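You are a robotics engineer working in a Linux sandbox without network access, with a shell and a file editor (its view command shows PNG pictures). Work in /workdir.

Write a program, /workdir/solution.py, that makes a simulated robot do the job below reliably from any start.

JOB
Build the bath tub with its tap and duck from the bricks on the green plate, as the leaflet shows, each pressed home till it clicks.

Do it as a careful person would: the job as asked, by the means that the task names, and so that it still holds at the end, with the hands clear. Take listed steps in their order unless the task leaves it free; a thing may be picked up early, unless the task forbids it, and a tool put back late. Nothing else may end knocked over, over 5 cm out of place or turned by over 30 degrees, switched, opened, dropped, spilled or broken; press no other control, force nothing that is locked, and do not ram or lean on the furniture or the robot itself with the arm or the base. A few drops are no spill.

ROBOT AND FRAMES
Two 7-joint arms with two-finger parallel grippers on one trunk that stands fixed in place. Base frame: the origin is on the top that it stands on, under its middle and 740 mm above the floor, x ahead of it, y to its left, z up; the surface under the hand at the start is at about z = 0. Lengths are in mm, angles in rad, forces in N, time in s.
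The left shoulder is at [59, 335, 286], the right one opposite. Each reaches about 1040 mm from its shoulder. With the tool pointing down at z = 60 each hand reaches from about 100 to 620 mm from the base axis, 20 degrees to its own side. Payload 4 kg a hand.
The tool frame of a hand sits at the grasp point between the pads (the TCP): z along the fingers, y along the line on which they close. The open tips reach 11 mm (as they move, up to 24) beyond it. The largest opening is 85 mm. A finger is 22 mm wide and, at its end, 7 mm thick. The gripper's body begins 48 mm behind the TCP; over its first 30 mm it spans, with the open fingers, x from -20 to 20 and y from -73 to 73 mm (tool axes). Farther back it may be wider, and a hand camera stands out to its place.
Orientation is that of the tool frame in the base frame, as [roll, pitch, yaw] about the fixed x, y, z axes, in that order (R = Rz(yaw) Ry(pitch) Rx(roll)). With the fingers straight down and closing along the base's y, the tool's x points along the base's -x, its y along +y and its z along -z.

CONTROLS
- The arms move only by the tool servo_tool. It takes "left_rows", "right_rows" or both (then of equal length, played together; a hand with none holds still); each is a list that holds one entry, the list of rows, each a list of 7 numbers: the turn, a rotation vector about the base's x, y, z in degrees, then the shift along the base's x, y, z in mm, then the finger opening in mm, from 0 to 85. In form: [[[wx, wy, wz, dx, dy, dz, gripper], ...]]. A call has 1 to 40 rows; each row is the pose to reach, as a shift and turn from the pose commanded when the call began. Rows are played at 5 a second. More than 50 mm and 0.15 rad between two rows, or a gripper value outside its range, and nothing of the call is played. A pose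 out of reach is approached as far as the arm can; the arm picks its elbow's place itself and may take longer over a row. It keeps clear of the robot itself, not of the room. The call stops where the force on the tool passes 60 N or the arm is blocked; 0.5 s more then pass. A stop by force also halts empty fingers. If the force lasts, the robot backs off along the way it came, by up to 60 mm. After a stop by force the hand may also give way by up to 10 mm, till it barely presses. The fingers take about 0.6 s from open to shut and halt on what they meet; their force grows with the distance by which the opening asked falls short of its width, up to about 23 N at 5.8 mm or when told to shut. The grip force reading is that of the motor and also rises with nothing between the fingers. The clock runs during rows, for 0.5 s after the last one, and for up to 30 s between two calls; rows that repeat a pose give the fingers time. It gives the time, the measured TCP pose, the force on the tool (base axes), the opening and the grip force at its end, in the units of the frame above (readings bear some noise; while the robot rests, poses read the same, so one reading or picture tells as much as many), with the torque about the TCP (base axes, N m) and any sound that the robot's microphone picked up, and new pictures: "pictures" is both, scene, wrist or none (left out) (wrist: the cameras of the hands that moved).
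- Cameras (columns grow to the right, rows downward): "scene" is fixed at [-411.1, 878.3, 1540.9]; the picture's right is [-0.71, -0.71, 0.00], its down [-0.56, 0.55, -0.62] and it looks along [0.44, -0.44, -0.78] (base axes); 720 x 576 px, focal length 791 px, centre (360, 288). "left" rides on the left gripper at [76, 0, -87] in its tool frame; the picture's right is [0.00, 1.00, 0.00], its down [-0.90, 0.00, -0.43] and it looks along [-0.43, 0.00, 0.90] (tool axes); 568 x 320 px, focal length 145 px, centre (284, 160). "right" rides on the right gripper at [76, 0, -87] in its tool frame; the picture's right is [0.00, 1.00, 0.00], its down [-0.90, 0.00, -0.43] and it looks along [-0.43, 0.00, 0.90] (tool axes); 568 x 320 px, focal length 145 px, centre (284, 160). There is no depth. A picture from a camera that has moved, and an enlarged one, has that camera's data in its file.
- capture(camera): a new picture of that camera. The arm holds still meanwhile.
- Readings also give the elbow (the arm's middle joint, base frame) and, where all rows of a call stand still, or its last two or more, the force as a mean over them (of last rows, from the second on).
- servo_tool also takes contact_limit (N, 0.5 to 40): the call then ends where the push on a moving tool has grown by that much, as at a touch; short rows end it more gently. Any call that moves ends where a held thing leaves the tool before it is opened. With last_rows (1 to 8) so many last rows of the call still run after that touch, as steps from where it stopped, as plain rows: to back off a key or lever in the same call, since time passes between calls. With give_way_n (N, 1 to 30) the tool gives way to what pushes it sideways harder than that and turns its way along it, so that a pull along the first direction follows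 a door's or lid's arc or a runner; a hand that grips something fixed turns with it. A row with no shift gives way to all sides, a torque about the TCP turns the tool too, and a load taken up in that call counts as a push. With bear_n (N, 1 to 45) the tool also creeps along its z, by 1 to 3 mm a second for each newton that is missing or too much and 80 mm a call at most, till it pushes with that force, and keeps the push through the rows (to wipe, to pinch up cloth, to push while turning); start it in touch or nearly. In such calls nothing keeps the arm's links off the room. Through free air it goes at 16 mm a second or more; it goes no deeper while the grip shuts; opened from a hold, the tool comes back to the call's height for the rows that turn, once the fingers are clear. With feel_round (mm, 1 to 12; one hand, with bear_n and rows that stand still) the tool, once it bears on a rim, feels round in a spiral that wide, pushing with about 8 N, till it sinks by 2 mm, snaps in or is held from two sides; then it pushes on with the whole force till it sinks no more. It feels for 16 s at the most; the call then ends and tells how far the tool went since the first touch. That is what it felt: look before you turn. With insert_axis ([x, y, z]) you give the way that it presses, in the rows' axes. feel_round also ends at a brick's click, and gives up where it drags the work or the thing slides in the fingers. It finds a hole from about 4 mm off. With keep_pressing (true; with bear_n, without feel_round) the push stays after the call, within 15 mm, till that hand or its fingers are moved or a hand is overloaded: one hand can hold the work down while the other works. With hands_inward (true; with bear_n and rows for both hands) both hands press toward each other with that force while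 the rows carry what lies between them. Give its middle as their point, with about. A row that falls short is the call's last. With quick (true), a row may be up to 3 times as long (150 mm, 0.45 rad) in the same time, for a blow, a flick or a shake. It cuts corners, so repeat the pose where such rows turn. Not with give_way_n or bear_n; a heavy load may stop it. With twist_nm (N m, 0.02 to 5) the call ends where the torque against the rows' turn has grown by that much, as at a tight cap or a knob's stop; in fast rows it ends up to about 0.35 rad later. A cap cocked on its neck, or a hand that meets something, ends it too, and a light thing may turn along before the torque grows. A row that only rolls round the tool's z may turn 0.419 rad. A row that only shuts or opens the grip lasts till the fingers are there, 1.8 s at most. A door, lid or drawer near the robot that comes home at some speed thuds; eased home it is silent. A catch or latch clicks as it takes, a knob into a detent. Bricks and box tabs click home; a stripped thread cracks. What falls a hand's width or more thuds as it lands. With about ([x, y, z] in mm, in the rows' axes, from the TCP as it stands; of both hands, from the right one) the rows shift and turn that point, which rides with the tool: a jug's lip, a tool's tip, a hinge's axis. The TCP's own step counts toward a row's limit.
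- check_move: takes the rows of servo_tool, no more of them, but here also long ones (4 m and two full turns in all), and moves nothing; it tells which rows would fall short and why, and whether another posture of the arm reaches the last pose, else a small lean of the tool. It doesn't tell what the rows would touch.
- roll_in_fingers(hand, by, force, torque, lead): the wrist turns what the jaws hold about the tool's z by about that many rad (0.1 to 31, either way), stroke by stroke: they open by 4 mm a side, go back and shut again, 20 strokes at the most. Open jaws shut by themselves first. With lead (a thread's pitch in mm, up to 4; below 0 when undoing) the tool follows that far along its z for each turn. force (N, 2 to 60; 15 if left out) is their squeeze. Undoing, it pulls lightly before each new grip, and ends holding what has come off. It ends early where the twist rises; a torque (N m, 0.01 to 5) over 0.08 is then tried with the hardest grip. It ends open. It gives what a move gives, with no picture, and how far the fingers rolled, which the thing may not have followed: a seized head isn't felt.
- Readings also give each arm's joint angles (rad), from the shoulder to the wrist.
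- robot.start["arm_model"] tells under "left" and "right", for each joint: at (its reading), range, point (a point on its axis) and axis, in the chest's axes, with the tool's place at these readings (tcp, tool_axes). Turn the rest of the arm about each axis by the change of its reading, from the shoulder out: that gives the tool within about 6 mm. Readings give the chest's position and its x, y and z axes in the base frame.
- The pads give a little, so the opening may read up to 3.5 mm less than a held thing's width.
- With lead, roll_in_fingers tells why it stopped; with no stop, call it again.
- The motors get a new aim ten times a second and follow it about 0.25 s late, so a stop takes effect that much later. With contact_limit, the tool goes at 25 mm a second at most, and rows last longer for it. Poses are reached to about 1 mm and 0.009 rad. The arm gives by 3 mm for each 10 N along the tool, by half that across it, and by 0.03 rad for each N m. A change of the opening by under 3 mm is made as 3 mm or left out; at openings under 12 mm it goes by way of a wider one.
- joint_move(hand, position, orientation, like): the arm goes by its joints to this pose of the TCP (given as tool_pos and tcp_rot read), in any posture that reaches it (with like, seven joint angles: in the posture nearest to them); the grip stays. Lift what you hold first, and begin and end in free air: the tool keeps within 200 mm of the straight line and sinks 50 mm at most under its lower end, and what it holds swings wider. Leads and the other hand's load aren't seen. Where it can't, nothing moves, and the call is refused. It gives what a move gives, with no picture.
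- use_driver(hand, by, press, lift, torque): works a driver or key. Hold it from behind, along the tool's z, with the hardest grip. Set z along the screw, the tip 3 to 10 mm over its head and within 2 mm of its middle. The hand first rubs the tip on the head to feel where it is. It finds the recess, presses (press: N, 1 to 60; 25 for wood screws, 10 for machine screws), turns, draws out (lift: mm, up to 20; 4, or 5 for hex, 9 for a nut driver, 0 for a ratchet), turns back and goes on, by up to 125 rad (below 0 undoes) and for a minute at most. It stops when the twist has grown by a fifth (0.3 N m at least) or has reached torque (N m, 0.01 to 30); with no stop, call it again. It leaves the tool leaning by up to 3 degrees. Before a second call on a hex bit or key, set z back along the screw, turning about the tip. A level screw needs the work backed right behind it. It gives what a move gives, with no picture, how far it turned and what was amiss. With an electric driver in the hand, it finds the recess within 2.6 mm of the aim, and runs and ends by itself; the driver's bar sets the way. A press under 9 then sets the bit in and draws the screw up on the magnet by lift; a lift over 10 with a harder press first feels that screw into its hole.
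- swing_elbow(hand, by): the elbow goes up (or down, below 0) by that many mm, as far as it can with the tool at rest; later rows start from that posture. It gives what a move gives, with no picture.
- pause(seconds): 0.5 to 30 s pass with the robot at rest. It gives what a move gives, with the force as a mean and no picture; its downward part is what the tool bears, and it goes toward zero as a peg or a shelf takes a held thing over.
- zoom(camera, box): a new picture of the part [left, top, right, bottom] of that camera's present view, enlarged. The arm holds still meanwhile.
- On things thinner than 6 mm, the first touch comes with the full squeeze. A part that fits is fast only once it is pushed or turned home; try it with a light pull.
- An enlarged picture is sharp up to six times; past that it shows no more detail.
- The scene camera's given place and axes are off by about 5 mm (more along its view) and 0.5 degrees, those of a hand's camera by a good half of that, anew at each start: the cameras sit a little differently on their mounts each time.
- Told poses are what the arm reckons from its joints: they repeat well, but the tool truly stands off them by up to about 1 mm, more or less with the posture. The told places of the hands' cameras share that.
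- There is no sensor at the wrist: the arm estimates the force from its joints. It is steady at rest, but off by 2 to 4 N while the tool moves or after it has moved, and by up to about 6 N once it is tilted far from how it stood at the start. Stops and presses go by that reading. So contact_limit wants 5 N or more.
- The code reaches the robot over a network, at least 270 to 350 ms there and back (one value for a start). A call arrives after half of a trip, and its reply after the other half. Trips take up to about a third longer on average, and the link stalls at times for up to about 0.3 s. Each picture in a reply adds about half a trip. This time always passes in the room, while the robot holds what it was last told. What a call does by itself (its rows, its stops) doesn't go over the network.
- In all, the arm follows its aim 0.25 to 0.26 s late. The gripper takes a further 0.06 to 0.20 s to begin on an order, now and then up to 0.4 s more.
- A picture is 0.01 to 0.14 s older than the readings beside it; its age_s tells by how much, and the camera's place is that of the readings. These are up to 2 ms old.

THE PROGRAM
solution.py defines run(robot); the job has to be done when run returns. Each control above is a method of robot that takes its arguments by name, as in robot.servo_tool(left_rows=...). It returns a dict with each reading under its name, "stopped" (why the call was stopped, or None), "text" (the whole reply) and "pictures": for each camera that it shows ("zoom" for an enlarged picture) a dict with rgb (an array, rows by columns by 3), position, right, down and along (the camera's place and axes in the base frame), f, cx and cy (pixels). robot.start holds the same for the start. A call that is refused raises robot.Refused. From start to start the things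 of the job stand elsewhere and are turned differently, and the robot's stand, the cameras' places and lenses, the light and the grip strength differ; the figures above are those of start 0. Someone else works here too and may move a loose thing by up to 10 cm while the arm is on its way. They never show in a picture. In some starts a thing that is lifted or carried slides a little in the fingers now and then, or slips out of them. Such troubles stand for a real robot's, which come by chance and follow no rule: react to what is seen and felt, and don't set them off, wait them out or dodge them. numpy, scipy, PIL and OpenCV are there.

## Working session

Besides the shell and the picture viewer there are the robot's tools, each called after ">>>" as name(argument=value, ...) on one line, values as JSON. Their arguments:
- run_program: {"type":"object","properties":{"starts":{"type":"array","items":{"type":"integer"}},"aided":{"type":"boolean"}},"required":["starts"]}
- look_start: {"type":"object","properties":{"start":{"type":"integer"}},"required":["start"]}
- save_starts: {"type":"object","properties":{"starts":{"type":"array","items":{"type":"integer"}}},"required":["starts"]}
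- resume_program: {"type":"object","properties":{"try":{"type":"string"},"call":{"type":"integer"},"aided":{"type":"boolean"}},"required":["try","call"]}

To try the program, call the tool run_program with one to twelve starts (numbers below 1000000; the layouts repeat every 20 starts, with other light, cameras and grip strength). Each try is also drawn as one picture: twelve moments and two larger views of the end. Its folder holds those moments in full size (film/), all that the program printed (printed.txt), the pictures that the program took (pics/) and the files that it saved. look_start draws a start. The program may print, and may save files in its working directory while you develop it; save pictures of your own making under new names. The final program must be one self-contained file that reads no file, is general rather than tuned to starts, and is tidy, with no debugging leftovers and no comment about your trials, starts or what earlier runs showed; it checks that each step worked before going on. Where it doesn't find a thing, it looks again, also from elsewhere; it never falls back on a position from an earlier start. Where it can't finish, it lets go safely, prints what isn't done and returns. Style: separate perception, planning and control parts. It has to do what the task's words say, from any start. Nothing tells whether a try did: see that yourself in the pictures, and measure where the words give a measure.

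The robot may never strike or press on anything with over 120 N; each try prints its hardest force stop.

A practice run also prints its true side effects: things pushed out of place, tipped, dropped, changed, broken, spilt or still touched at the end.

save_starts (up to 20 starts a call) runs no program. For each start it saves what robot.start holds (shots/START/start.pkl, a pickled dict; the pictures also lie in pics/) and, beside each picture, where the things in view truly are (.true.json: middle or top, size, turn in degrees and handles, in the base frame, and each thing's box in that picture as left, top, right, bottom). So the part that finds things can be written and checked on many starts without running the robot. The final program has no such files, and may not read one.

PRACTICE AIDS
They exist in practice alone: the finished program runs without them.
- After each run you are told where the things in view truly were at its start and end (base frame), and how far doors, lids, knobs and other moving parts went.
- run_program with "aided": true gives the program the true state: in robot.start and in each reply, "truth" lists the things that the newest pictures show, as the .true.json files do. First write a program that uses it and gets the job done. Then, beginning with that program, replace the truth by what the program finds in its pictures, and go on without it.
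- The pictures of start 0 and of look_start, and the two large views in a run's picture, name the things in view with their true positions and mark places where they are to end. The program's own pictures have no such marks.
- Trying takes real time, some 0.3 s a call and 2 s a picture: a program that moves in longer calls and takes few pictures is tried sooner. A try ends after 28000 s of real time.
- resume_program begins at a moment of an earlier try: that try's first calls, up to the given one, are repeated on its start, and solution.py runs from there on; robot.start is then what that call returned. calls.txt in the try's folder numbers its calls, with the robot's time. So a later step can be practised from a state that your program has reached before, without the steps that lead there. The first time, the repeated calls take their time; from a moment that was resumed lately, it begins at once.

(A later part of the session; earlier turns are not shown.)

```bash
cd /workdir; cat dev/src/c_plan.py
```

```text
# ======================================================================================
# Planning
# ======================================================================================

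BOARD_H = 6.0
LOOSE_H = 32.0                # nothing that lies loose on the table reaches higher
FINGER_HALF = 11.0
WIDEST = 70.0                 # that the fingers can be set round
HOVER = 50.0                  # a hand looks at a piece from this far above its grasp
TOOL_DOWN = pose_of(rotvec=(math.pi, 0, 0))


def straight(start, goal, step, turn_step=0.12):
    """Poses on the straight way to `goal`, without the start."""
    distance, angle = gap_between(start, goal)
    count = max(1, math.ceil(max(distance / step, angle / turn_step)))
    shift, turn = goal[:3, 3] - start[:3, 3], rotvec_of(inverse(start) @ goal)
    return [pose_of(shift * k / count) @ start @ pose_of(rotvec=turn * k / count) for k in range(1, count + 1)]


def tip_reach(opening):
    """How far the fingertips stand beyond the TCP. They swing on an arc."""
    return math.sqrt(57 ** 2 - (opening / 2 - 6.3) ** 2) - 32.95


def hand_boxes(opening):
    """The hand as boxes (low corner, high corner) in the tool frame, from the fingertips back."""
    tip, gap = tip_reach(opening), opening / 2
    finger = [((-FINGER_HALF, gap, tip - 14), (FINGER_HALF, gap + 8, tip)),
              ((-FINGER_HALF, gap, tip - 38), (FINGER_HALF, gap + 12, tip - 14)),
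              ((-14, gap + 3, tip - 38), (14, gap + 23, tip - 24)),
              ((-19, gap - 4, -48), (19, gap + 33, tip - 38))]
    boxes = [box for low, high in finger
             for box in ((low, high), ((low[0], -high[1], low[2]), (high[0], -low[1], high[2])))]
    body, wrist = ((-20, -73, -100), (20, 73, -48)), ((-45, -45, -330), (45, 45, -80))
    camera = ((50, -45, -120), (100, 45, -72))
    return np.array([*boxes, body, wrist, camera], float)


def skin(low, high, step):
    """Points on the faces of a box."""
    axes = [np.linspace(a, b, math.ceil((b - a) / step) + 1) for a, b in zip(low, high)]
    points = np.array(list(itertools.product(*axes)))
    return points[np.any((points == low) | (points == high), axis=1)]


@lru_cache(maxsize=None)
def hand_points(opening):
    """Points round the hand, in the tool frame: close on the fingers, with a margin farther back."""
    boxes = hand_boxes(opening)
    return np.vstack([*(skin(low, high, 4) for low, high in boxes[:4]),
                      *(skin(low - 1, high + 1, 9) for low, high in boxes[4:8]),
                      *(skin(low - 5, high + 5, 18) for low, high in boxes[8:])])


def footprint(kind, margin=0.0):
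    """Points all over a piece's underside."""
    half = kind.half + margin
    points = skin([*-half, 0], [*half, 0], 4)
    return points[np.linalg.norm(points, axis=1) <= half[0] + 1] if kind.round else points


def heights_at(heights, points):
    cells = np.clip(np.round(cells_of(points)).astype(int), 0, np.array(heights.shape[::-1]) - 1)
    return heights[cells[..., 1], cells[..., 0]]


def clearance(heights, pose, points):
    """The least height of some points over what is under them."""
    points = apply(pose, points)
    return float((points[:, 2] - heights_at(heights, points)).min())


def add_piece(heights, kind, pose, grow):
    """Raises the heights to a piece's top, which slopes if the piece does."""
    corners = corners_of(kind, pose)
    rows, cols = region(corners, grow)
    top = np.full(len(rows), corners[:, 2].max())
    if pose[2, 2] > 0.9:
        lid = apply(pose, [0, 0, kind.height + STUD_H])
        top = np.minimum(top, lid[2] - (np.column_stack([cols, rows]) * CELL + AREA_LOW - lid[:2]) @ pose[:2, 2] / pose[2, 2])
    heights[rows, cols] = np.maximum(heights[rows, cols], top)


class World:
    """What is known of the table: the fixed things, the loose pieces, and the work on its base plate."""

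    def __init__(self):
        self.board = None
        self.fixed = table_grid()
        self.pieces = []
        self.work = None
        self.built = 0
        self.tried = []           # tool poses that have been tried since the last piece went home

    @property
    def target(self):
        """The pose that the next piece is to get."""
        return self.work @ MODEL[self.built][1]

    @property
    def headroom(self):
        """How far above its place the next piece is clear of all that is built."""
        top = max(place[2, 3] + kind.height for kind, place in work_parts(self.built)) + STUD_H
        return top + 20 - MODEL[self.built][1][2, 3]

    @property
    def ledges(self):
        """The planes on the work on which a fallen piece can lie."""
        tops = {round(place[2, 3] + kind.height + STUD_H, 1) for kind, place in work_parts(self.built)}
        return [self.work @ pose_of((0, 0, top)) for top in sorted(tops)]

    @property
    def missing(self):
        """The kinds that are still needed but not known to lie anywhere."""
        return Counter(kind for kind, _ in MODEL[self.built:]) - Counter(piece.kind for piece in self.pieces)

    def times_tried(self, tool):
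        return sum(within(tool, other, 8, 0.12) for other in self.tried)

    def on_work(self, piece):
        return bool(np.all(np.abs(apply(inverse(self.work), piece.middle)[:2]) < BASE.half))

    def in_work(self, piece):
        """Whether what was seen as a loose piece is a part of the work itself."""
        return any(np.all(np.abs(apply(inverse(self.work @ place), piece.middle) - [0, 0, kind.height / 2])
                          < [*kind.half, kind.height / 2 + 1]) for kind, place in MODEL[:self.built])

    def work_screens(self):
        return [box_of(kind, self.work @ place, 1.0) for kind, place in MODEL[:self.built]]

    def set_fixed(self, board, backdrop, shoulders):
        self.board, self.fixed = board, backdrop.copy()
        if board is not None:
            fill(self.fixed, board, BOARD_H, grow=1.0)
        for shoulder in shoulders:
            fill(self.fixed, [shoulder], shoulder[2] + 60, grow=52)

    def heights(self, without=None, grow=1.0, grow_work=1.0):
        heights = self.fixed.copy()
        for piece in self.pieces:
            if piece is not without:
                add_piece(heights, piece.kind, piece.pose, grow)
        if self.work is not None:
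            for kind, place in work_parts(self.built):
                add_piece(heights, kind, self.work @ place, grow_work)
        return heights

    def travel_heights(self):
        """Heights to pass over, with room for things that may have been moved since they were seen."""
        return np.maximum(self.heights(grow=10, grow_work=35), LOOSE_H)

    def settled(self, piece, eye):
        """A piece seen from afar, slid along the sight line until it rests on the table or the board."""
        if self.on_work(piece):
            return piece
        pose = upright(piece.pose) if tilt_of(piece.pose) < 0.08 else piece.pose
        sink = clearance(np.minimum(self.fixed, BOARD_H), pose, footprint(piece.kind, -4))
        sight = pose[:3, 3] - eye
        return Piece(piece.kind, pose_of(-sink * sight / sight[2]) @ pose if sink < 7 else pose, piece.score)

    def note(self, piece):
        """Takes in a piece that was seen, in place of any known one that it overlaps."""
        self.pieces = [other for other in self.pieces if not overlapping(piece, other)] + [piece]

    def margin_on_board(self, point):
        if self.board is None:
            return math.inf
        return cv2.pointPolygonTest(self.board.astype(np.float32), (float(point[0]), float(point[1])), True)


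def overlapping(a, b):
    """Whether two pieces claim the same room."""
    return any(np.all(np.abs(apply(inverse(first.pose), second.middle) - [0, 0, first.kind.height / 2])
                      < [*first.kind.half + 6, first.kind.height / 2 + 8]) for first, second in ((a, b), (b, a)))


@lru_cache(maxsize=None)
def joints_of(index):
    """For each piece that a piece of the model sits on: the first and last stud column they share, along its x."""
    kind, place = MODEL[index]
    joints = []
    for other, below in work_parts(index):
        shared = [x for x in np.unique(kind.studs[:, 0]) if abs(place[0, 3] + x - below[0, 3]) < other.half[0]]
        if shared and abs(below[2, 3] + other.height - place[2, 3]) < 0.1:
            joints.append((min(shared), max(shared)))
    return joints


def bearing_middle(index):
    """Where along a piece a push bears evenly on the studs under it."""
    return (np.min(joints_of(index)) + np.max(joints_of(index))) / 2


def free_side(index):
    """The way along x (1 or -1) that leads a piece away from a neighbour on its own level; 0 if it has none."""
    kind, place = MODEL[index]
    for other, beside in MODEL[:index]:
        apart = place[0, 3] - beside[0, 3]
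        if abs(apart) < kind.half[0] + other.half[0] + 1 and beside[2, 3] + other.height > place[2, 3] + 0.1:
            return math.copysign(1, apart)
    return 0


class Reach:
    """What an arm can reach, from the robot's model of it."""

    MOST_ROLL = 2.45

    def __init__(self, start, side):
        model = start["arm_model"][side]
        points = np.array(start["chest position"]) + np.array(model["point"]) @ np.array(start["chest axes"])
        self.shoulder = np.array([*points[0][:2], points[1][2]])
        self.other_shoulder = self.shoulder * [1, -1, 1]
        self.hand_length = math.dist(model["tcp"], model["point"][5])
        self.upper, self.fore = upper, fore = math.dist(points[1], points[3]), math.dist(points[3], points[5])
        far, near = (math.sqrt(upper ** 2 + fore ** 2 + 2 * upper * fore * math.cos(bend)) for bend in model["range"][3])
        self.near, self.far = near + 16, far - 16
        self.most_bend = model["range"][5][1] - 0.2
        self.swing_sense = np.sign(model["axis"][0][2])
        self.roll_sense = -np.sign(np.dot(model["axis"][6], model["tool_axes"][2]))

    def wrist(self, pose):
        """The wrist as seen from the shoulder: radius, bearing and height."""
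        x, y, z = pose[:3, 3] - self.hand_length * pose[:3, 2] - self.shoulder
        return np.array([math.hypot(x, y), math.atan2(y, x), z])

    def roll(self, pose):
        """How far the hand's camera is turned from facing away from the shoulder."""
        return wrap(yaw_of(pose) - self.wrist(pose)[1])

    def bend(self, pose):
        """The angle between the forearm and the hand, with the elbow up."""
        radius, bearing, height = self.wrist(pose)
        span = math.hypot(radius, height)
        slope = math.atan2(height, radius) - math.acos((self.fore ** 2 + span ** 2 - self.upper ** 2) / (2 * self.fore * span))
        forearm = [math.cos(slope) * math.cos(bearing), math.cos(slope) * math.sin(bearing), math.sin(slope)]
        return math.acos(np.clip(pose[:3, 2] @ forearm, -1, 1))

    def plain_posture(self, pose):
        """Joint angles near to those with which the arm stands in one upright plane, its hand high and pointing down."""
        return [float(self.swing_sense * self.wrist(pose)[1]), 0.0, 0.0, 1.85, 0.0, 1.4, float(self.roll_sense * self.roll(pose))]

    def strain(self, *poses):
        """A cost for the worst of some tool poses; infinite if one is out of reach."""
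        worst = 0.0
        for pose in poses:
            radius, _, height = self.wrist(pose)
            span, roll = math.hypot(radius, height), abs(self.roll(pose))
            beside = math.dist((pose[:3, 3] - self.hand_length * pose[:3, 2])[:2], self.other_shoulder[:2])
            spare = min(span - self.near, self.far - span, radius - 150, beside - 110)
            if spare < 0 or roll > self.MOST_ROLL or self.bend(pose) > self.most_bend:
                return math.inf
            worst = max(worst, 2 * math.exp(-spare / 25) + (roll / 2) ** 4)
        return worst


def route(arm, goal, heights, load=None):
    """Poses that take a hand to `goal`: round its shoulder, and over all that stands between.

    `load` are points on a held piece, in the tool frame. A load is carried low.
    """
    reach, ends = arm.reach, (arm.pose, goal)
    last_joint = reach.roll_sense * arm.joints[6]
    rolls = last_joint + wrap(reach.roll(arm.pose) - last_joint), reach.roll(goal)
    leans = [rotvec_of(turn_z(-yaw_of(pose)) @ pose @ TOOL_DOWN) for pose in ends]
    first, last = (np.array([*reach.wrist(pose), roll, *lean]) for pose, roll, lean in zip(ends, rolls, leans))
    points = hand_points(round(arm.opening))
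    if load is not None:
        points = np.vstack([points, load])
    sweep = (gap_between(*ends)[0] + 60 * abs(last[3] - first[3]))
    shares = np.linspace(0, 1, math.ceil(sweep / 8) + 2)
    poses, needs = [], []
    for share in shares:
        radius, bearing, height, roll, *lean = first + share * (last - first)
        pose = turn_z(bearing + roll) @ pose_of(rotvec=lean) @ TOOL_DOWN
        pose[:3, 3] = reach.shoulder + [radius * math.cos(bearing), radius * math.sin(bearing), height] + reach.hand_length * pose[:3, 2]
        crowded = math.sqrt(max(0.0, reach.near ** 2 - radius ** 2)) - height if radius < reach.near else -math.inf
        spare = min(clearance(heights, pose, points) - 14, -crowded)
        low = min(end[2, 3] for end in ends) if load is not None and 0 < share < 1 else pose[2, 3]
        poses.append(pose)
        needs.append(max(low, pose[2, 3] - spare))
    apart = np.abs(shares[:, None] - shares) * sweep
    levels = (np.array(needs) - 1.2 * np.maximum(apart - 20, 0)).max(axis=1)
    return thinned([arm.pose, *(raised(pose, level - pose[2, 3]) for pose, level in zip(poses, levels)), goal])


def turning_stops(arm, goal, heights):
    """Stops on a hand's way that keep it from turning while it is close to the other arm's shoulder."""
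    stops = []
    for end in (arm.pose, goal) if gap_between(arm.pose, goal)[1] > 0.2 else ():
        if math.dist(end[:2, 3], arm.reach.other_shoulder[:2]) < 200:
            way = np.array([330, 0]) - end[:2, 3]
            stop = pose_of((*180 * way / np.linalg.norm(way), 0)) @ end
            stops.append(raised(stop, max(0.0, 35 - clearance(heights, stop, hand_points(round(arm.opening))))))
    return stops


def thinned(poses, step=32.0, turn_step=0.13):
    """Evenly spaced poses along a path, one to a row. Its first and last legs are kept, with a halt at their corners."""
    rows = straight(poses[0], poses[1], step * 0.6) + [poses[1]] * bool(gap_between(poses[0], poses[1])[0] > 5)
    fine = [pose for a, b in zip(poses[1:-2], poses[2:-1]) for pose in straight(a, b, step / 4, turn_step / 4)]
    for pose, following in zip(fine, fine[1:]):
        distance, angle = gap_between(rows[-1], following)
        if distance > step or angle > turn_step:
            rows.append(pose)
    return rows + [poses[-2]] * (1 + bool(gap_between(poses[-2], poses[-1])[0] > 5)) + straight(poses[-2], poses[-1], step * 0.5)


@dataclass(eq=False)
class Grasp:
    """A way to take a piece."""
    arm: object
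    piece: Piece
    tool: np.ndarray      # the tool's pose when the fingers shut
    hold: np.ndarray      # the piece's pose in the tool frame; of a fallen piece, the pose it is to settle in
    width: float
    opening: float
    direct: bool          # the piece can be built in from this hold

    @property
    def hover(self):
        return raised(self.entry, HOVER - 24)

    @property
    def entry(self):
        """The pose from which the fingers slide down along the piece's sides."""
        return pose_of(-24 * downhill(self.tool[:3, 1])) @ self.tool


def downhill(normal):
    """The steepest way down in a plane."""
    way = normal * normal[2] - [0, 0, 1]
    return way / np.linalg.norm(way)


def spins_of(kind):
    """The turns about its studs at which the jaws can be set on a piece."""
    return np.linspace(0, 2 * math.pi, 16 if kind.round else 4, endpoint=False)


@lru_cache(maxsize=None)
def ways_to_hold(kind, middle, plain):
    """Ways to take an upright piece, as (cost, tool pose in its frame, width between the pads, hold).

    Plain ones stand square over the piece near `middle`, as it has to be held to be pressed home.
    """
    tips = [(0, 1.3), (0.4, 2.1), (1.2, 2.9), (2.5, 3.6)] if kind.height < BRICK_H else [(0, 8), (0.6, 11), (2, 13.5)]
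    leans = [0] if plain else [0, *(sign * lean for lean in (0.15, 0.3, 0.45, 0.6, 0.75) for sign in (1, -1))]
    ways = []
    for spin in spins_of(kind):
        endwise = kind.cols != kind.rows and abs(math.sin(spin)) > 0.5
        width = 2 * kind.half[0 if endwise else 1]
        if endwise and (plain or width > WIDEST):
            continue
        room = 4 if plain or kind.round else kind.half[1 if endwise else 0] - 8
        shifts = sorted({0, room, -room, room / 2, -room / 2})
        for lean, shift, (cost, tip) in itertools.product(leans, shifts, tips):
            if lean and kind.height == BRICK_H:
                tip = max(2.0, tip - 14 * abs(lean))
            pose = (pose_of((middle if plain else 0, 0, tip + FINGER_HALF * abs(math.sin(lean))), (0, 0, spin))
                    @ pose_of((shift, 0, 0), (0, lean, 0)) @ pose_of((0, 0, tip_reach(width))) @ TOOL_DOWN)
            cost += 4 * abs(lean) + abs(shift) * (0.5 if plain else 0.1) + endwise + 0.8 * abs(math.sin(2 * spin))
            ways.append((cost, pose, width, inverse(pose)))
    return ways


def rightings_left(kind, pose):
    """How often a piece has yet to be turned to stand upright, once it has settled on the table from a pose."""
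    x, y, z = np.abs(pose[2, :3]) / [*kind.half, kind.height / 2 + 1.5]
    if z > (math.hypot(x, y) if kind.round else max(x, y)):
        return 0 if pose[2, 2] > 0 else 2
    return 2 if y > x and 2 * kind.half[0] > WIDEST else 1


def release_cost(kind, pose):
    """How bad it is to let a piece go in a pose, of which the turn about y is not quite sure."""
    doubts = (pose_of(rotvec=(0, doubt, 0)) for doubt in np.linspace(-0.4, 0.4, 5))
    return 2 * sum(rightings_left(kind, doubt @ pose) for doubt in doubts) + 4 * (1 - pose[2, 2])


def pad_places(face):
    """Where the fingertips can stand on a face, given as points in the tool's axes: as (cost, x, z)."""
    x, _, z = face.T
    for shift, depth in itertools.product(range(-48, 49, 6), (6, 9, 13, 18, 24)):
        under = z[np.abs(x - shift) < FINGER_HALF - 2]
        tips = under.min(initial=math.inf) + depth
        touching = np.sum(under < tips - 1)
        if touching >= 3 and z.min() > tips - 50:
            yield 8 / touching + 0.02 * abs(shift), shift, tips


def ways_to_right(piece):
    """Ways to take a fallen piece, in the same form.

    The hand leans one way to take it, and the other way to let it go as near to upright as can be.
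    """
    kind, ways = piece.kind, []
    body = np.vstack([footprint(kind) + [0, 0, z] for z in np.linspace(0, kind.height, round(kind.height / 3) + 1)])
    leans = {lean: pose_of(rotvec=(0, lean, 0)) for lean in np.arange(-4, 8) * 0.175}
    for closing in np.array([*((math.cos(spin), math.sin(spin), 0) for spin in spins_of(kind)), (0, 0, 1), (0, 0, -1)]):
        width = kind.height + STUD_H if closing[2] else 2 * np.linalg.norm(kind.half * closing[:2])
        jaws = piece.pose[:3, :3] @ closing
        if width > WIDEST or abs(jaws[2]) > 0.72:
            continue
        level = pose_of(piece.middle)
        level[:3, :3] = np.column_stack([np.cross(jaws, downhill(jaws)), jaws, downhill(jaws)])
        face = body[body @ closing > (body @ closing).max() - 1.5]
        lowest = {lean: apply(TOOL_DOWN @ turn, hand_points(round(width + 10)))[:, 2].min() for lean, turn in leans.items()}
        for first in leans:
            frame = inverse(piece.pose) @ level @ leans[first]
            lasts = sorted((last ** 2 + release_cost(kind, TOOL_DOWN @ turn @ inverse(frame)), last) for last, turn in leans.items())
            for grip_cost, shift, tips in pad_places(apply(inverse(frame), face)):
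                tool = frame @ pose_of((shift, 0, tips - tip_reach(width)))
                for cost, last in lasts:
                    release = TOOL_DOWN @ leans[last]
                    corners = corners_of(kind, release @ inverse(tool))
                    if lowest[last] > corners[:, 2].min() + 2:
                        rest = pose_of((*corners[:, :2].mean(axis=0), corners[:, 2].min()), (0, 0, math.acos(closing[1])))
                        ways.append((cost + grip_cost + first ** 2 + 3 * abs(jaws[2]), tool, width, inverse(release) @ rest))
                        break
    return ways


def placing_strain(world, arm, hold, heights):
    """The cost of building in the next piece from a hold; infinite if it can't be done."""
    tool = world.target @ inverse(hold)
    strain = arm.reach.strain(tool, raised(tool, world.headroom))
    if (strain == math.inf or clearance(heights, tool, hand_points(46)) < 1.5
            or clearance(heights, world.target, footprint(MODEL[world.built][0], -5)) < -STUD_H - 3):
        return math.inf
    return strain + 2 * world.times_tried(tool)


def best_grasp(world, arms, pieces, plain):
    """The best way to take one of some pieces, or None. What has been tried before counts against a way."""
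    options = []
    heights = {piece: world.heights(without=piece) for piece in pieces}
    for piece in pieces:
        if piece.fallen:
            ways = [] if plain else ways_to_right(piece)
        else:
            ways = ways_to_hold(piece.kind, bearing_middle(world.built) if plain else 0.0, plain)
        for arm, (cost, way, width, hold) in itertools.product(arms, ways):
            if plain:
                cost += placing_strain(world, arm, hold, heights[piece])
            for turn in piece.kind.turns if plain else [0]:
                tool = piece.pose @ turn_z(turn) @ way
                total = cost + arm.reach.strain(tool, raised(tool, HOVER)) if cost < math.inf else cost
                if total < math.inf and (tried := world.times_tried(tool)) < 2:
                    distance, angle = gap_between(arm.pose, raised(tool, HOVER))
                    total += 4 * tried + 0.3 * min(distance / 40, 1) + distance / 500 + 0.35 * angle
                    options += [(total + extra, Grasp(arm, piece, tool, hold, width, round(width + gap), plain))
                                for extra, gap in ((0, 14), (0.5, 9), (1.5, 5.5))]
    for _, grasp in sorted(options, key=lambda option: option[0]):
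        poses = [(grasp.tool, grasp.opening), (grasp.tool, round(grasp.width) + 3), (grasp.entry, grasp.opening)]
        if all(clearance(heights[grasp.piece], pose, hand_points(opening)) > 0.5 for pose, opening in poses):
            return grasp
    return None


def plan_grasp(world, arms):
    """A grasp for the next piece. If it can't be built in from where it lies, one to move it, or a neighbour.

    A piece that has fallen over, or onto the work, comes first.
    """
    wanted = [piece for piece in world.pieces if piece.kind is MODEL[world.built][0]]
    strays = [piece for piece in world.pieces if piece.fallen or world.on_work(piece)]
    neighbours = [other for other in world.pieces if other not in wanted
                  and any(math.dist(other.middle, piece.middle) < other.kind.half[0] + piece.kind.half[0] + 35 for piece in wanted)]
    choices = [([piece for piece in strays if piece in wanted], True), (strays, False),
               (wanted, True), (wanted, False), (neighbours, False)]
    return next(filter(None, (best_grasp(world, arms, pieces, plain) for pieces, plain in choices)), None)


def plan_set_down(world, arms, arm, kind, hold, width):
    """A pose over a free, level spot at which to let a held piece go, if possible one from which it can be built in."""
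    heights, here = world.heights(grow=6, grow_work=12), arm.pose @ hold
    wanted, hand = kind is MODEL[world.built][0], hand_points(round(width + 10))
    stilts = max(0.0, -apply(inverse(hold), hand)[:, 2].min())

    def remoteness(spot):
        spans = [math.dist(spot, other.reach.shoulder[:2]) for other in arms]
        return math.dist(spot, here[:2, 3]) + 5 * sum(max(0, 290 - span, span - 640) for span in spans)

    under, fallback, tried = footprint(kind, 12), None, 0
    for spot in sorted(itertools.product(range(150, 490, 20), range(-440, 460, 20)), key=remoteness):
        level = float(heights_at(heights, spot))
        for turn in sorted(np.arange(-6, 6) * math.pi / 6, key=abs) if level <= BOARD_H and stilts < 15 else ():
            pose = pose_of((*spot, level), (0, 0, yaw_of(here) + turn))
            tool = raised(pose, stilts) @ inverse(hold)
            if (np.any(heights_at(heights, apply(pose, under)) != level) or arm.reach.strain(tool, raised(tool, HOVER)) > 1.5
                    or clearance(heights, raised(tool, 2), hand) < 0 or world.times_tried(tool)):
                continue
            if not wanted or best_grasp(world, arms, [Piece(kind, pose)], True):
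                return raised(pose, stilts)
            fallback, tried = raised(pose, stilts) if fallback is None else fallback, tried + 1
            if tried > 60:
                return fallback
    return fallback
```

```bash
cd /workdir; cat dev/src/d_control.py
```

```text
# ======================================================================================
# Control
# ======================================================================================

class Setback(Exception):
    """A step did not work. The job takes stock and tries again."""


@dataclass
class Load:
    """The piece in a hand."""
    kind: Kind
    hold: np.ndarray      # its pose in the tool frame
    width: float
    fallen: bool          # it takes that pose only as it settles


class Arm:
    """One arm with its gripper and its camera."""

    TILE = np.array([142, 80])                  # the part of the camera's picture that one enlargement takes
    NEAR_TILES = [(213, 72), (213, 144)]        # between and before the fingers
    FAR_TILES = [(left, top) for left in (146, 280) for top in (0, 72, 144)]

    def __init__(self, robot, side):
        self.robot, self.side = robot, side
        self.reach = Reach(robot.start, side)
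        self.clicks = 0           # joints heard to go home, less those heard to come apart
        self.mount = np.eye(4)
        self.load = None
        self._read(robot.start)
        self.asked_opening = min(85.0, self.opening)

    def _read(self, reply):
        heard = str(reply.get("heard", ""))
        self.clicks += heard.count("click") - heard.count("pop")
        if f"{self.side}_tool_pos" in reply:
            turn = Rotation.from_euler("xyz", reply[f"{self.side}_tcp_rot"]).as_rotvec()
            self.pose = pose_of(reply[f"{self.side}_tool_pos"], turn)
            self.force = np.array(reply[f"{self.side}_ft_force"], float)
            self.opening = float(np.clip(reply[f"{self.side}_opening"], 0, 85))
            self.joints = reply[f"{self.side}_joint angles"]

    def _call(self, name, **arguments):
        try:
            reply = getattr(self.robot, name)(**arguments)
        except self.robot.Refused as refusal:
            raise Setback(f"the {self.side} arm refused a call: {refusal}") from refusal
        self._read(reply)
        return reply

    def _rows(self, rows, **options):
        """Plays rows of turn and shift. Tells whether they ran to their end."""
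        rows = [[*map(float, row), float(self.asked_opening)] for row in rows]
        reply = self._call("servo_tool", **{f"{self.side}_rows": [rows]}, **options)
        if self.load and not self.holds(self.load.width):
            kind, self.load = self.load.kind, None
            raise Setback(f"the {kind.name} slipped out of the fingers")
        return not reply["stopped"]

    def holds(self, width):
        return -4.5 < self.opening - width < 3

    def follow(self, poses, **options):
        """Moves through poses, one to a row. Tells whether the last was reached without a stop."""
        poses = [*poses, poses[-1]]
        while poses:
            turns = (rotvec_of(pose @ inverse(self.pose)) for pose in poses[:40])
            rows = [[*np.degrees(turn), *(pose[:3, 3] - self.pose[:3, 3])]
                    for pose, turn in zip(poses, itertools.takewhile(lambda turn: np.linalg.norm(turn) < 2.7, turns))]
            if not (self._rows(rows, **options) and within(self.pose, poses[len(rows) - 1], 7, 0.06)):
                return False
            poses = poses[len(rows):]
        return True

    def go(self, goal, step=15.0, **options):
        return self.follow(straight(self.pose, goal, step), **options)

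    def settle(self, goal):
        """Comes down onto a near goal from straight above, since the arm leaves out steps of under a millimetre."""
        above = raised(goal, max(3.0, self.pose[2, 3] - goal[2, 3]))
        poses = [*straight(self.pose, above, 6), *straight(above, goal, 4)]
        return self.follow(poses, **({"contact_limit": 8} if len(poses) > 3 else {}))

    def shift(self, step):
        return self.go(pose_of(step) @ self.pose)

    def rise(self, height):
        return self.shift((0, 0, height))

    def untwist(self):
        """With the hand high up: undoes the twist that the upper arm gathers as it moves about."""
        if abs(self.joints[2]) > 1.0:
            with contextlib.suppress(Setback):
                self._call("joint_move", hand=self.side, position=self.pose[:3, 3].tolist(), like=self.reach.plain_posture(self.pose),
                           orientation=Rotation.from_matrix(self.pose[:3, :3]).as_euler("xyz").tolist())

    def grip(self, opening):
        self.asked_opening = opening
        self._rows([np.zeros(6)] * 2)

    def release(self, gap):
        width, self.load = self.load.width, None
        self.grip(min(85.0, width + gap))

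    def press(self, limit, enough):
        """Pushes down in short steps until `enough(sink, push)` or the push reaches `limit`; then eases off.

        An arm that gives under a load also strays outward, so its aim is led a little inward.
        """
        start, idle, depth, push = self.pose[2, 3], self.force[2], 0.0, 0.0
        inward = self.reach.shoulder[:2] - self.pose[:2, 3]
        way = np.array([0, 0, 0, *(0.13 * inward / np.linalg.norm(inward)), -1])
        while push < limit - 1.5 and depth < limit:
            step = float(np.clip((limit - push) / 4, 2, 6))
            count = math.ceil(step / 1.2)
            if not self._rows([way * step * min(k, count) / count for k in range(1, count + 2)]):
                return
            depth, push = depth + step, self.force[2] - idle
            if enough(start - self.pose[2, 3], push):
                break
        spring = depth - (start - self.pose[2, 3])
        self._rows([-way * spring * share for share in (0.4, 0.8, 1, 1)])

    def _view(self, picture):
        screens = [(self.pose, low - 1.5, high + 1.5) for low, high in hand_boxes(self.opening)[:-1]]
        return View(picture, self.mount, screens)

    def look(self, tiles=NEAR_TILES):
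        boxes = [[*corner, *map(int, corner + self.TILE)] for corner in tiles]
        return [self._view(self._call("zoom", camera=self.side, box=box)["pictures"]["zoom"]) for box in boxes]

    def look_wide(self):
        return self._view(self._call("capture", camera=self.side)["pictures"][self.side])
```

```bash
cd /workdir; cat dev/src/e_job.py
```

```text
# ======================================================================================
# The job
# ======================================================================================

READY = STUD_H + 1.5          # a held piece is lined up this far above its place
SHY = 1.0                     # and this far away from a neighbour on its own level
GRIP_PUSH, FINGER_PUSH = 24.0, 46.0
MOST_TRIES = 24               # for one piece

# Where the left hand looks at the whole table from, as x, y, z and yaw; the right hand mirrors it.
LOOKOUTS = [(289, 270, 344, 0), (200, 200, 290, 0), (300, 400, 300, 0.9), (330, 190, 290, -0.6)]


def hand_pose(x, y, z, yaw):
    return pose_of((x, y, z), (0, 0, yaw)) @ TOOL_DOWN


def screened(views, screens):
    """The same views with some more things in their way."""
    copies = [copy.copy(view) for view in views]
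    for view in copies:
        view.screens = view.screens + screens
    return copies


def misfit_of(kind, pose, target):
    """How far a piece stands above its place at the most, and how far aside."""
    points = footprint(kind, -4)
    off = apply(inverse(target) @ pose, points) - points
    return off[:, 2].max(), np.linalg.norm(off[:, :2], axis=1).max()


class Job:
    def __init__(self, robot):
        self.arms = [Arm(robot, side) for side in ("left", "right")]
        self.world = World()
        self.world.set_fixed(None, table_grid(), self.shoulders)
        self.uncalibrated = list(self.arms)
        self.clicks_before = 0
        self.unchecked = False        # a piece has been let go on the work and not yet been found home

    @property
    def shoulders(self):
        return [arm.reach.shoulder for arm in self.arms]

    @property
    def clicks(self):
        """Clicks heard since the last piece went home."""
        return sum(arm.clicks for arm in self.arms) - self.clicks_before

    # ---- moving about

    def move(self, arm, goal):
        load = arm.load and apply(arm.load.hold, footprint(arm.load.kind))
        heights = self.world.travel_heights()
        for stop in [*turning_stops(arm, goal, heights), goal]:
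            if not arm.follow(route(arm, stop, heights, load)):
                raise Setback(f"the {arm.side} arm did not get to its goal")

    def park(self, arm):
        side = np.sign(arm.reach.shoulder[1])
        goal = hand_pose(*arm.reach.shoulder[:2] + [190, side * 230], 330, side * 0.85)
        if not within(arm.pose, goal, 20, 0.2):
            self.move(arm, goal)
            arm.untwist()

    def travel(self, arm, goal, opening=None):
        """Takes one hand to a goal, with the other out of its way."""
        for other in self.arms:
            if other is not arm:
                self.park(other)
        if opening is not None:
            arm.asked_opening = opening
        self.move(arm, goal)

    # ---- taking stock

    def go_to_lookouts(self, x, y, z, yaw):
        for arm in sorted(self.arms, key=lambda arm: arm.pose[2, 3]):
            side, arm.asked_opening = np.sign(arm.reach.shoulder[1]), 85.0
            self.move(arm, hand_pose(x, side * y, z, side * yaw))
            arm.untwist()

    def seek_work(self, looks):
        """Finds the work wherever it lies, in the best of some looks from high up. Tells whether it did."""
        world = self.world
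        fits = [fit for views in looks if (fit := find_work(views, world.built, AREA_LOW, AREA_HIGH))]
        if fits:
            pose = max(fits, key=lambda fit: fit.score * math.sqrt(fit.samples)).pose
            world.work = pose if world.work is None else nearest_turn(BASE, pose, world.work)
        return bool(fits)

    def find_plate(self):
        for lookout in LOOKOUTS:
            self.go_to_lookouts(*lookout)
            if any(self.seek_work([arm.look(Arm.FAR_TILES)]) for arm in self.arms):
                return
        raise Setback("the base plate is not to be seen")

    def survey(self):
        """Finds the work, the loose pieces and the fixed things, from as many lookouts as that takes."""
        shots = []
        for lookout in LOOKOUTS:
            self.go_to_lookouts(*lookout)
            shots += [(arm.look_wide(), arm.look(Arm.FAR_TILES)) for arm in self.arms]
            self.read_survey(shots)
            if not self.world.missing:
                return

    def read_survey(self, shots):
        """Takes in pairs of a wide view and its enlarged views."""
        world = self.world
        self.seek_work([views for _, views in shots])
        grounds = [(pose_of((0, 0, BOARD_H / 2)), 900.0), *((ground, 130.0) for ground in world.ledges)]
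        found = [(piece, views[0]) for _, views in shots for ground in grounds for piece in self.pieces_in(views, *ground)]
        covers = [corners_of(piece.kind, piece.pose) for piece, _ in found]
        covers += [corners_of(kind, world.work @ place) for kind, place in work_parts(world.built)]
        board, wood, seen = table_layers([wide for wide, _ in shots], BOARD_H, covers)
        corners = find_board(board, seen, world.work[:3, 3])
        far_edge = corners[:, 0].max() if corners is not None else max(cover[:, 0].max() for cover in covers)
        world.set_fixed(corners, backdrop_heights(wood, seen, far_edge + 12), self.shoulders)
        world.pieces = []
        for piece, view in sorted(found, key=lambda pair: pair[0].score):
            world.note(world.settled(piece, view.pose[:3, 3]))

    def pieces_in(self, views, ground, reach):
        """The loose pieces that some views show whole, on a plane and round its origin."""
        views = screened(views, self.world.work_screens())
        found = identify(views, ground, np.full(2, -reach), np.full(2, reach))
        return [piece for piece in found if shown_whole(views, piece) and not self.world.in_work(piece)]

    def see_work(self, arm, views):
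        """Measures the work in a hand's views from nearby. If it is gone, the hand looks for it from higher up."""
        pose = track_work(views, self.world.built, self.world.work)
        if pose is None:
            arm.rise(90)
            self.seek_work([arm.look(Arm.FAR_TILES)])
            raise Setback("the base plate is not where it was")
        self.world.work = pose

    def calibrate(self, arm):
        """Finds how the camera truly sits on the hand, from three sights of the base plate and a touch on it."""
        world, sights = self.world, []
        middle = world.work[:3, 3]
        bearing = arm.reach.wrist(hand_pose(*middle, 0))[1]
        for roll in (-1.6, 1.6, 0):
            self.travel(arm, hand_pose(*middle[:2], 150, bearing + roll), 85.0)
            views = arm.look()
            if not self.seek_work([views]):
                raise Setback("the base plate is not where it was")
            world.work = fit_work(views, 0, world.work, 1.0).pose
            sights.append((views[0].told, inverse(views[0].pose) @ world.work))
        spots = [hand_pose(*apply(world.work, [x, 0, BASE.height + STUD_H + tip_reach(0)]), bearing) for x in (0, 16, -16, 32, -32)]
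        touch = min(spots, key=lambda spot: max(1.0, arm.reach.strain(spot)))
        arm.asked_opening = 0.0
        arm.go(raised(touch, 12), 25)
        touched = not arm.go(raised(touch, -10), 3, contact_limit=6)
        height = arm.pose[2, 3] - tip_reach(0) - STUD_H - BASE.height
        arm.rise(40)
        mount, plate, misfit = solve_mount(sights, height)
        if not touched or misfit > 2.5 or np.linalg.norm(mount[:3, 3]) > 12:
            raise Setback(f"the sights of the {arm.side} camera do not agree")
        arm.mount, world.work = mount, plate

    def take_stock(self):
        """At the start and after a setback: empties the hands and finds everything anew."""
        world = self.world
        if self.uncalibrated:
            self.find_plate()
        while self.uncalibrated:
            self.calibrate(self.uncalibrated[-1])
            self.uncalibrated.pop()
        for arm in self.arms:
            if arm.load:
                self.set_down(arm)
        self.survey()
        if self.unchecked or any(piece.kind is MODEL[world.built][0] and within(piece.pose, world.target, 15, math.inf)
                                 for piece in world.pieces):
            self.secure(self.look_over(world.target))
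        if world.built == 0:
            tap_end = min(place[0, 3] for _, place in MODEL)
            world.work = max((world.work @ turn_z(turn) for turn in BASE.turns),
                             key=lambda pose: world.margin_on_board(apply(pose, [tap_end, 0, 0])))

    def look_over(self, place):
        """Brings a hand to where its camera looks down on a place of the work, from a new side each time."""
        heights, world = self.world.heights(grow=10, grow_work=10), self.world
        options = []
        for arm, quarter in itertools.product(self.arms, range(4)):
            pose = hand_pose(*place[:2, 3], place[2, 3] + 30 + HOVER, yaw_of(world.work) + quarter * math.pi / 2)
            pose = raised(pose, max(0.0, 15 - clearance(heights, pose, hand_points(46))))
            options.append((arm.reach.strain(pose) + 5 * world.times_tried(pose), arm, pose))
        _, arm, pose = min(options, key=lambda option: option[0])
        world.tried.append(pose)
        self.travel(arm, pose, 46.0)
        return arm

    # ---- taking a piece

    def look_at(self, arm, piece):
        """The pieces that a hand sees from over a known one. That one is also sought where it should lie."""
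        views = arm.look()
        fresh = self.pieces_in(views, upright(piece.pose), 150.0)
        if not any(overlapping(other, piece) for other in fresh):
            again = track_piece(views, piece.kind, piece.pose)
            if again and again.score > 0.5 and not self.world.in_work(again):
                fresh.append(again)
        for other in fresh:
            other.pose = upright(other.pose) if tilt_of(other.pose) < 0.03 else other.pose
        return fresh

    def approach(self):
        """Brings a hand over the next piece, until a look by that hand bears out the plan. Gives the grasp."""
        world, looker, fresh = self.world, None, []
        for _ in range(5):
            grasp = plan_grasp(world, self.arms)
            if grasp is None:
                world.tried.clear()
                raise Setback(f"no {MODEL[world.built][0].name} is to be had")
            world.tried.append(grasp.tool)
            if not within(grasp.arm.pose, grasp.hover, 14, 0.35) or grasp.arm is not looker:
                self.travel(grasp.arm, grasp.hover, max(46.0, grasp.opening))
            if grasp.arm is looker and grasp.piece in fresh:
                return grasp
            looker, fresh = grasp.arm, self.look_at(grasp.arm, grasp.piece)
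            world.pieces.remove(grasp.piece)
            for piece in fresh:
                world.note(piece)
            if not any(overlapping(piece, grasp.piece) or piece.kind is grasp.piece.kind for piece in fresh):
                raise Setback(f"the {grasp.piece.kind.name} is not where it was")
            world.tried.pop()
        raise Setback("the looks at a piece do not agree")

    def pick(self, grasp):
        arm, kind = grasp.arm, grasp.piece.kind
        arm.asked_opening = grasp.opening
        arrived = arm.go(grasp.entry, contact_limit=12) and arm.go(grasp.tool, 5, contact_limit=8)
        if not within(arm.pose, grasp.tool, 2.5, 0.04):
            arm.go(grasp.entry)
            raise Setback(f"the fingers did not get down to the {kind.name}")
        if not arrived:
            arm.rise(1.5)
        arm.grip(0.0)
        self.world.pieces.remove(grasp.piece)
        if not arm.holds(grasp.width):
            arm.grip(grasp.opening)
            arm.go(grasp.entry)
            raise Setback(f"the fingers did not get hold of the {kind.name}")
        arm.load = Load(kind, grasp.hold, grasp.width, grasp.piece.fallen)
        arm.go(grasp.entry, 8)

    def see_load(self, arm, views):
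        """Measures how the piece lies in the hand. Gives its pose."""
        load = arm.load
        piece = track_piece(views, load.kind, arm.pose @ load.hold)
        if piece is None:
            raise Setback(f"the {load.kind.name} is not to be seen in the hand")
        load.hold = inverse(arm.pose) @ piece.pose
        return piece.pose

    def set_down(self, arm):
        """Puts the held piece on a free spot. One that hangs askew is let go from an upright hand."""
        world, load = self.world, arm.load
        square = pose_of((0, 0, tip_reach(load.width) + 8)) @ TOOL_DOWN
        for hold in (load.hold, square):
            spot = plan_set_down(world, self.arms, arm, load.kind, hold, load.width)
            if spot is not None:
                break
        else:
            world.tried.clear()
            raise Setback(f"there is no free spot for the {load.kind.name}")
        tool = spot @ inverse(hold)
        world.tried.append(tool)
        self.travel(arm, raised(tool, HOVER))
        piece = hold is load.hold and not load.fallen and track_piece(arm.look(), load.kind, arm.pose @ hold)
        if piece:
            hold = inverse(arm.pose) @ piece.pose
            tool = spot @ inverse(hold)
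        if arm.go(raised(tool, 10), contact_limit=8):
            arm.go(raised(tool, -10), 2, contact_limit=5)
        if piece and arm.pose[2, 3] > tool[2, 3] + 9:
            add_piece(world.fixed, load.kind, arm.pose @ hold, 30)
            arm.rise(HOVER)
            raise Setback(f"something is in the way of the {load.kind.name}")
        world.tried.pop()
        pose = upright(arm.pose @ hold)
        world.note(Piece(load.kind, raised(pose, heights_at(world.fixed, pose[:3, 3]) - pose[2, 3])))
        arm.release(10)
        arm.rise(HOVER)

    # ---- building it in

    def sight(self, arm):
        """Measures the held piece and the work in the same pictures. Gives how far it is above and aside of its place."""
        views = arm.look()
        pose = self.see_load(arm, views)
        self.see_work(arm, screened(views, [box_of(arm.load.kind, pose, 1.5)]))
        return misfit_of(arm.load.kind, pose, self.world.target)

    def can_build_in(self, arm):
        """Whether the piece still lies in the fingers so that it can be pressed home."""
        tool = inverse(arm.load.hold)
        tips = apply(tool, [0, 0, tip_reach(arm.load.width)])
        return (tilt_of(tool) < 0.2 and abs(tips[0] - bearing_middle(self.world.built)) < 9 and tips[2] > -1
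                and placing_strain(self.world, arm, arm.load.hold, self.world.heights()) < math.inf)

    def line_up(self, arm, offset):
        """Brings the held piece to just above its studs, `offset` aside. Tells whether it got there untouched.

        The arm makes small turns only roughly, so a piece that is nearly square is shifted and not turned.
        """
        world, kind = self.world, arm.load.kind
        for tolerance in np.linspace(0.5, 1.0, 8):
            self.sight(arm)
            if not self.can_build_in(arm):
                break
            pose, goal = arm.pose @ arm.load.hold, world.target @ pose_of((*offset, READY))
            step, turn = goal[:3, 3] - pose[:3, 3], rotvec_of(inverse(goal) @ pose)
            square = np.all(np.abs(turn) < tolerance * np.array([0.02, 0.02, min(0.018, 0.65 / kind.half[0])]))
            if square and np.all(np.abs(step) < tolerance * np.array([1, 1, 1.5])):
                return True
            tool = pose_of(step) @ arm.pose if square else goal @ inverse(arm.load.hold)
            if math.hypot(*step[:2]) > 12:
                self.travel(arm, raised(tool, world.headroom - READY))
            elif not arm.settle(tool):
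                break
        return False

    def sits_on_studs(self, arm):
        """Whether the held piece has to be let go where it is and pressed from above. If not, it is left free of the studs.

        Lifting a piece that has caught on its studs would lift the whole work.
        """
        high, aside = self.sight(arm)
        if high > 3 * STUD_H:
            return False
        if high < STUD_H - 0.8 or (aside < 1.3 and high < READY and not self.can_build_in(arm)):
            return True
        arm.rise(4.5)
        if self.sight(arm)[0] > high + 2:
            return False
        arm.rise(-4.5)
        return True

    def place(self, arm):
        """Presses the held piece onto its studs. Tells whether it sits on them."""
        world, clicks = self.world, self.clicks
        shy = np.array([SHY * free_side(world.built), 0])
        world.tried.append(world.target @ inverse(arm.load.hold))
        self.travel(arm, raised(world.tried[-1], world.headroom))
        for offset in np.array([(0, 0), (0, 0), (0.6, 0), (-0.6, 0), (0, 0.6), (0, -0.6)]):
            if self.line_up(arm, offset + shy):
                goal = apply(world.target, [*(offset + 0.2 * shy), STUD_H + 0.3])
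                arm.shift(goal - (arm.pose @ arm.load.hold)[:3, 3])
                arm.press(GRIP_PUSH, lambda sink, push: self.clicks > clicks or sink > READY or (push > 14 and sink < 0.9))
            if self.clicks > clicks or self.sits_on_studs(arm):
                self.unchecked = True
                arm.release(14)
                arm.rise(HOVER)
                return True
            if not self.can_build_in(arm):
                break
        arm.rise(world.headroom)
        return False

    def push_home(self, arm, spots):
        """Presses on the piece's studs with the shut fingertips, spot by spot until it clicks."""
        kind, target, clicks = MODEL[self.world.built][0], self.world.target, self.clicks
        heading = nearest_turn(BASE, target, arm.pose @ TOOL_DOWN)
        arm.grip(0.0)
        for x in spots:
            above = hand_pose(*apply(target, [x, 0, kind.height + 2 * STUD_H + 2 + tip_reach(0)]), yaw_of(heading))
            if arm.go(above, contact_limit=8):
                arm.press(FINGER_PUSH, lambda sink, push: self.clicks > clicks)
            arm.go(raised(above, 4))
            if self.clicks > clicks:
                return

    def secure(self, arm):
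        """Checks that the piece on the work is home, and presses it home if it is not."""
        world = self.world
        kind, lookout, middle = MODEL[world.built][0], arm.pose, bearing_middle(world.built)
        for spots in ([middle], [*map(np.mean, joints_of(world.built)), middle], None):
            views = arm.look()
            self.see_work(arm, screened(views, [box_of(kind, world.target, 3.0)]))
            piece = track_piece(views, kind, world.target)
            if piece is None or world.in_work(piece):
                self.unchecked = self.clicks > 0
                raise Setback(f"the {kind.name} is not where it was put")
            high, aside = misfit_of(kind, piece.pose, world.target)
            if abs(high) < 1.3 and aside < 1.3 and (self.clicks > 0 or not spots):
                world.pieces = [other for other in world.pieces if not overlapping(other, piece)]
                world.built, world.tried = world.built + 1, []
                self.clicks_before += self.clicks
                self.unchecked = False
                return
            if aside > 1.8 or not spots:
                break
            self.push_home(arm, spots)
            arm.go(lookout)
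            arm.grip(46.0)
        world.note(piece)
        self.unchecked = False

    def advance(self):
        """One step: builds in the next piece, or moves a piece to where it can be taken better."""
        grasp = self.approach()
        self.pick(grasp)
        if grasp.direct and self.place(grasp.arm):
            self.secure(grasp.arm)
        else:
            self.set_down(grasp.arm)

    def build(self):
        """Works through the leaflet. Gives the setback that it could not get past, or None."""
        tries, setback = Counter(), None
        while self.world.built < len(MODEL):
            tries[self.world.built] += 1
            if tries[self.world.built] > MOST_TRIES:
                return setback or Setback("it would not go home")
            try:
                if self.uncalibrated or setback or tries[self.world.built] % 5 == 0:
                    self.take_stock()
                    setback = None
                else:
                    self.advance()
            except Setback as trouble:
                setback = trouble
        return None

    def clear_hands(self):
        for arm in self.arms:
            try:
                if arm.load:
                    self.set_down(arm)
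                self.park(arm)
            except Setback as trouble:
                print(f"The {arm.side} hand could not be cleared away: {trouble}.")


def run(robot):
    job = Job(robot)
    setback = job.build()
    job.clear_hands()
    if setback:
        left = ", ".join(kind.name for kind, _ in MODEL[job.world.built:])
        print(f"Not done ({setback}). Still to be built in: {left}.")
    else:
        print("The bath tub is built.")
```

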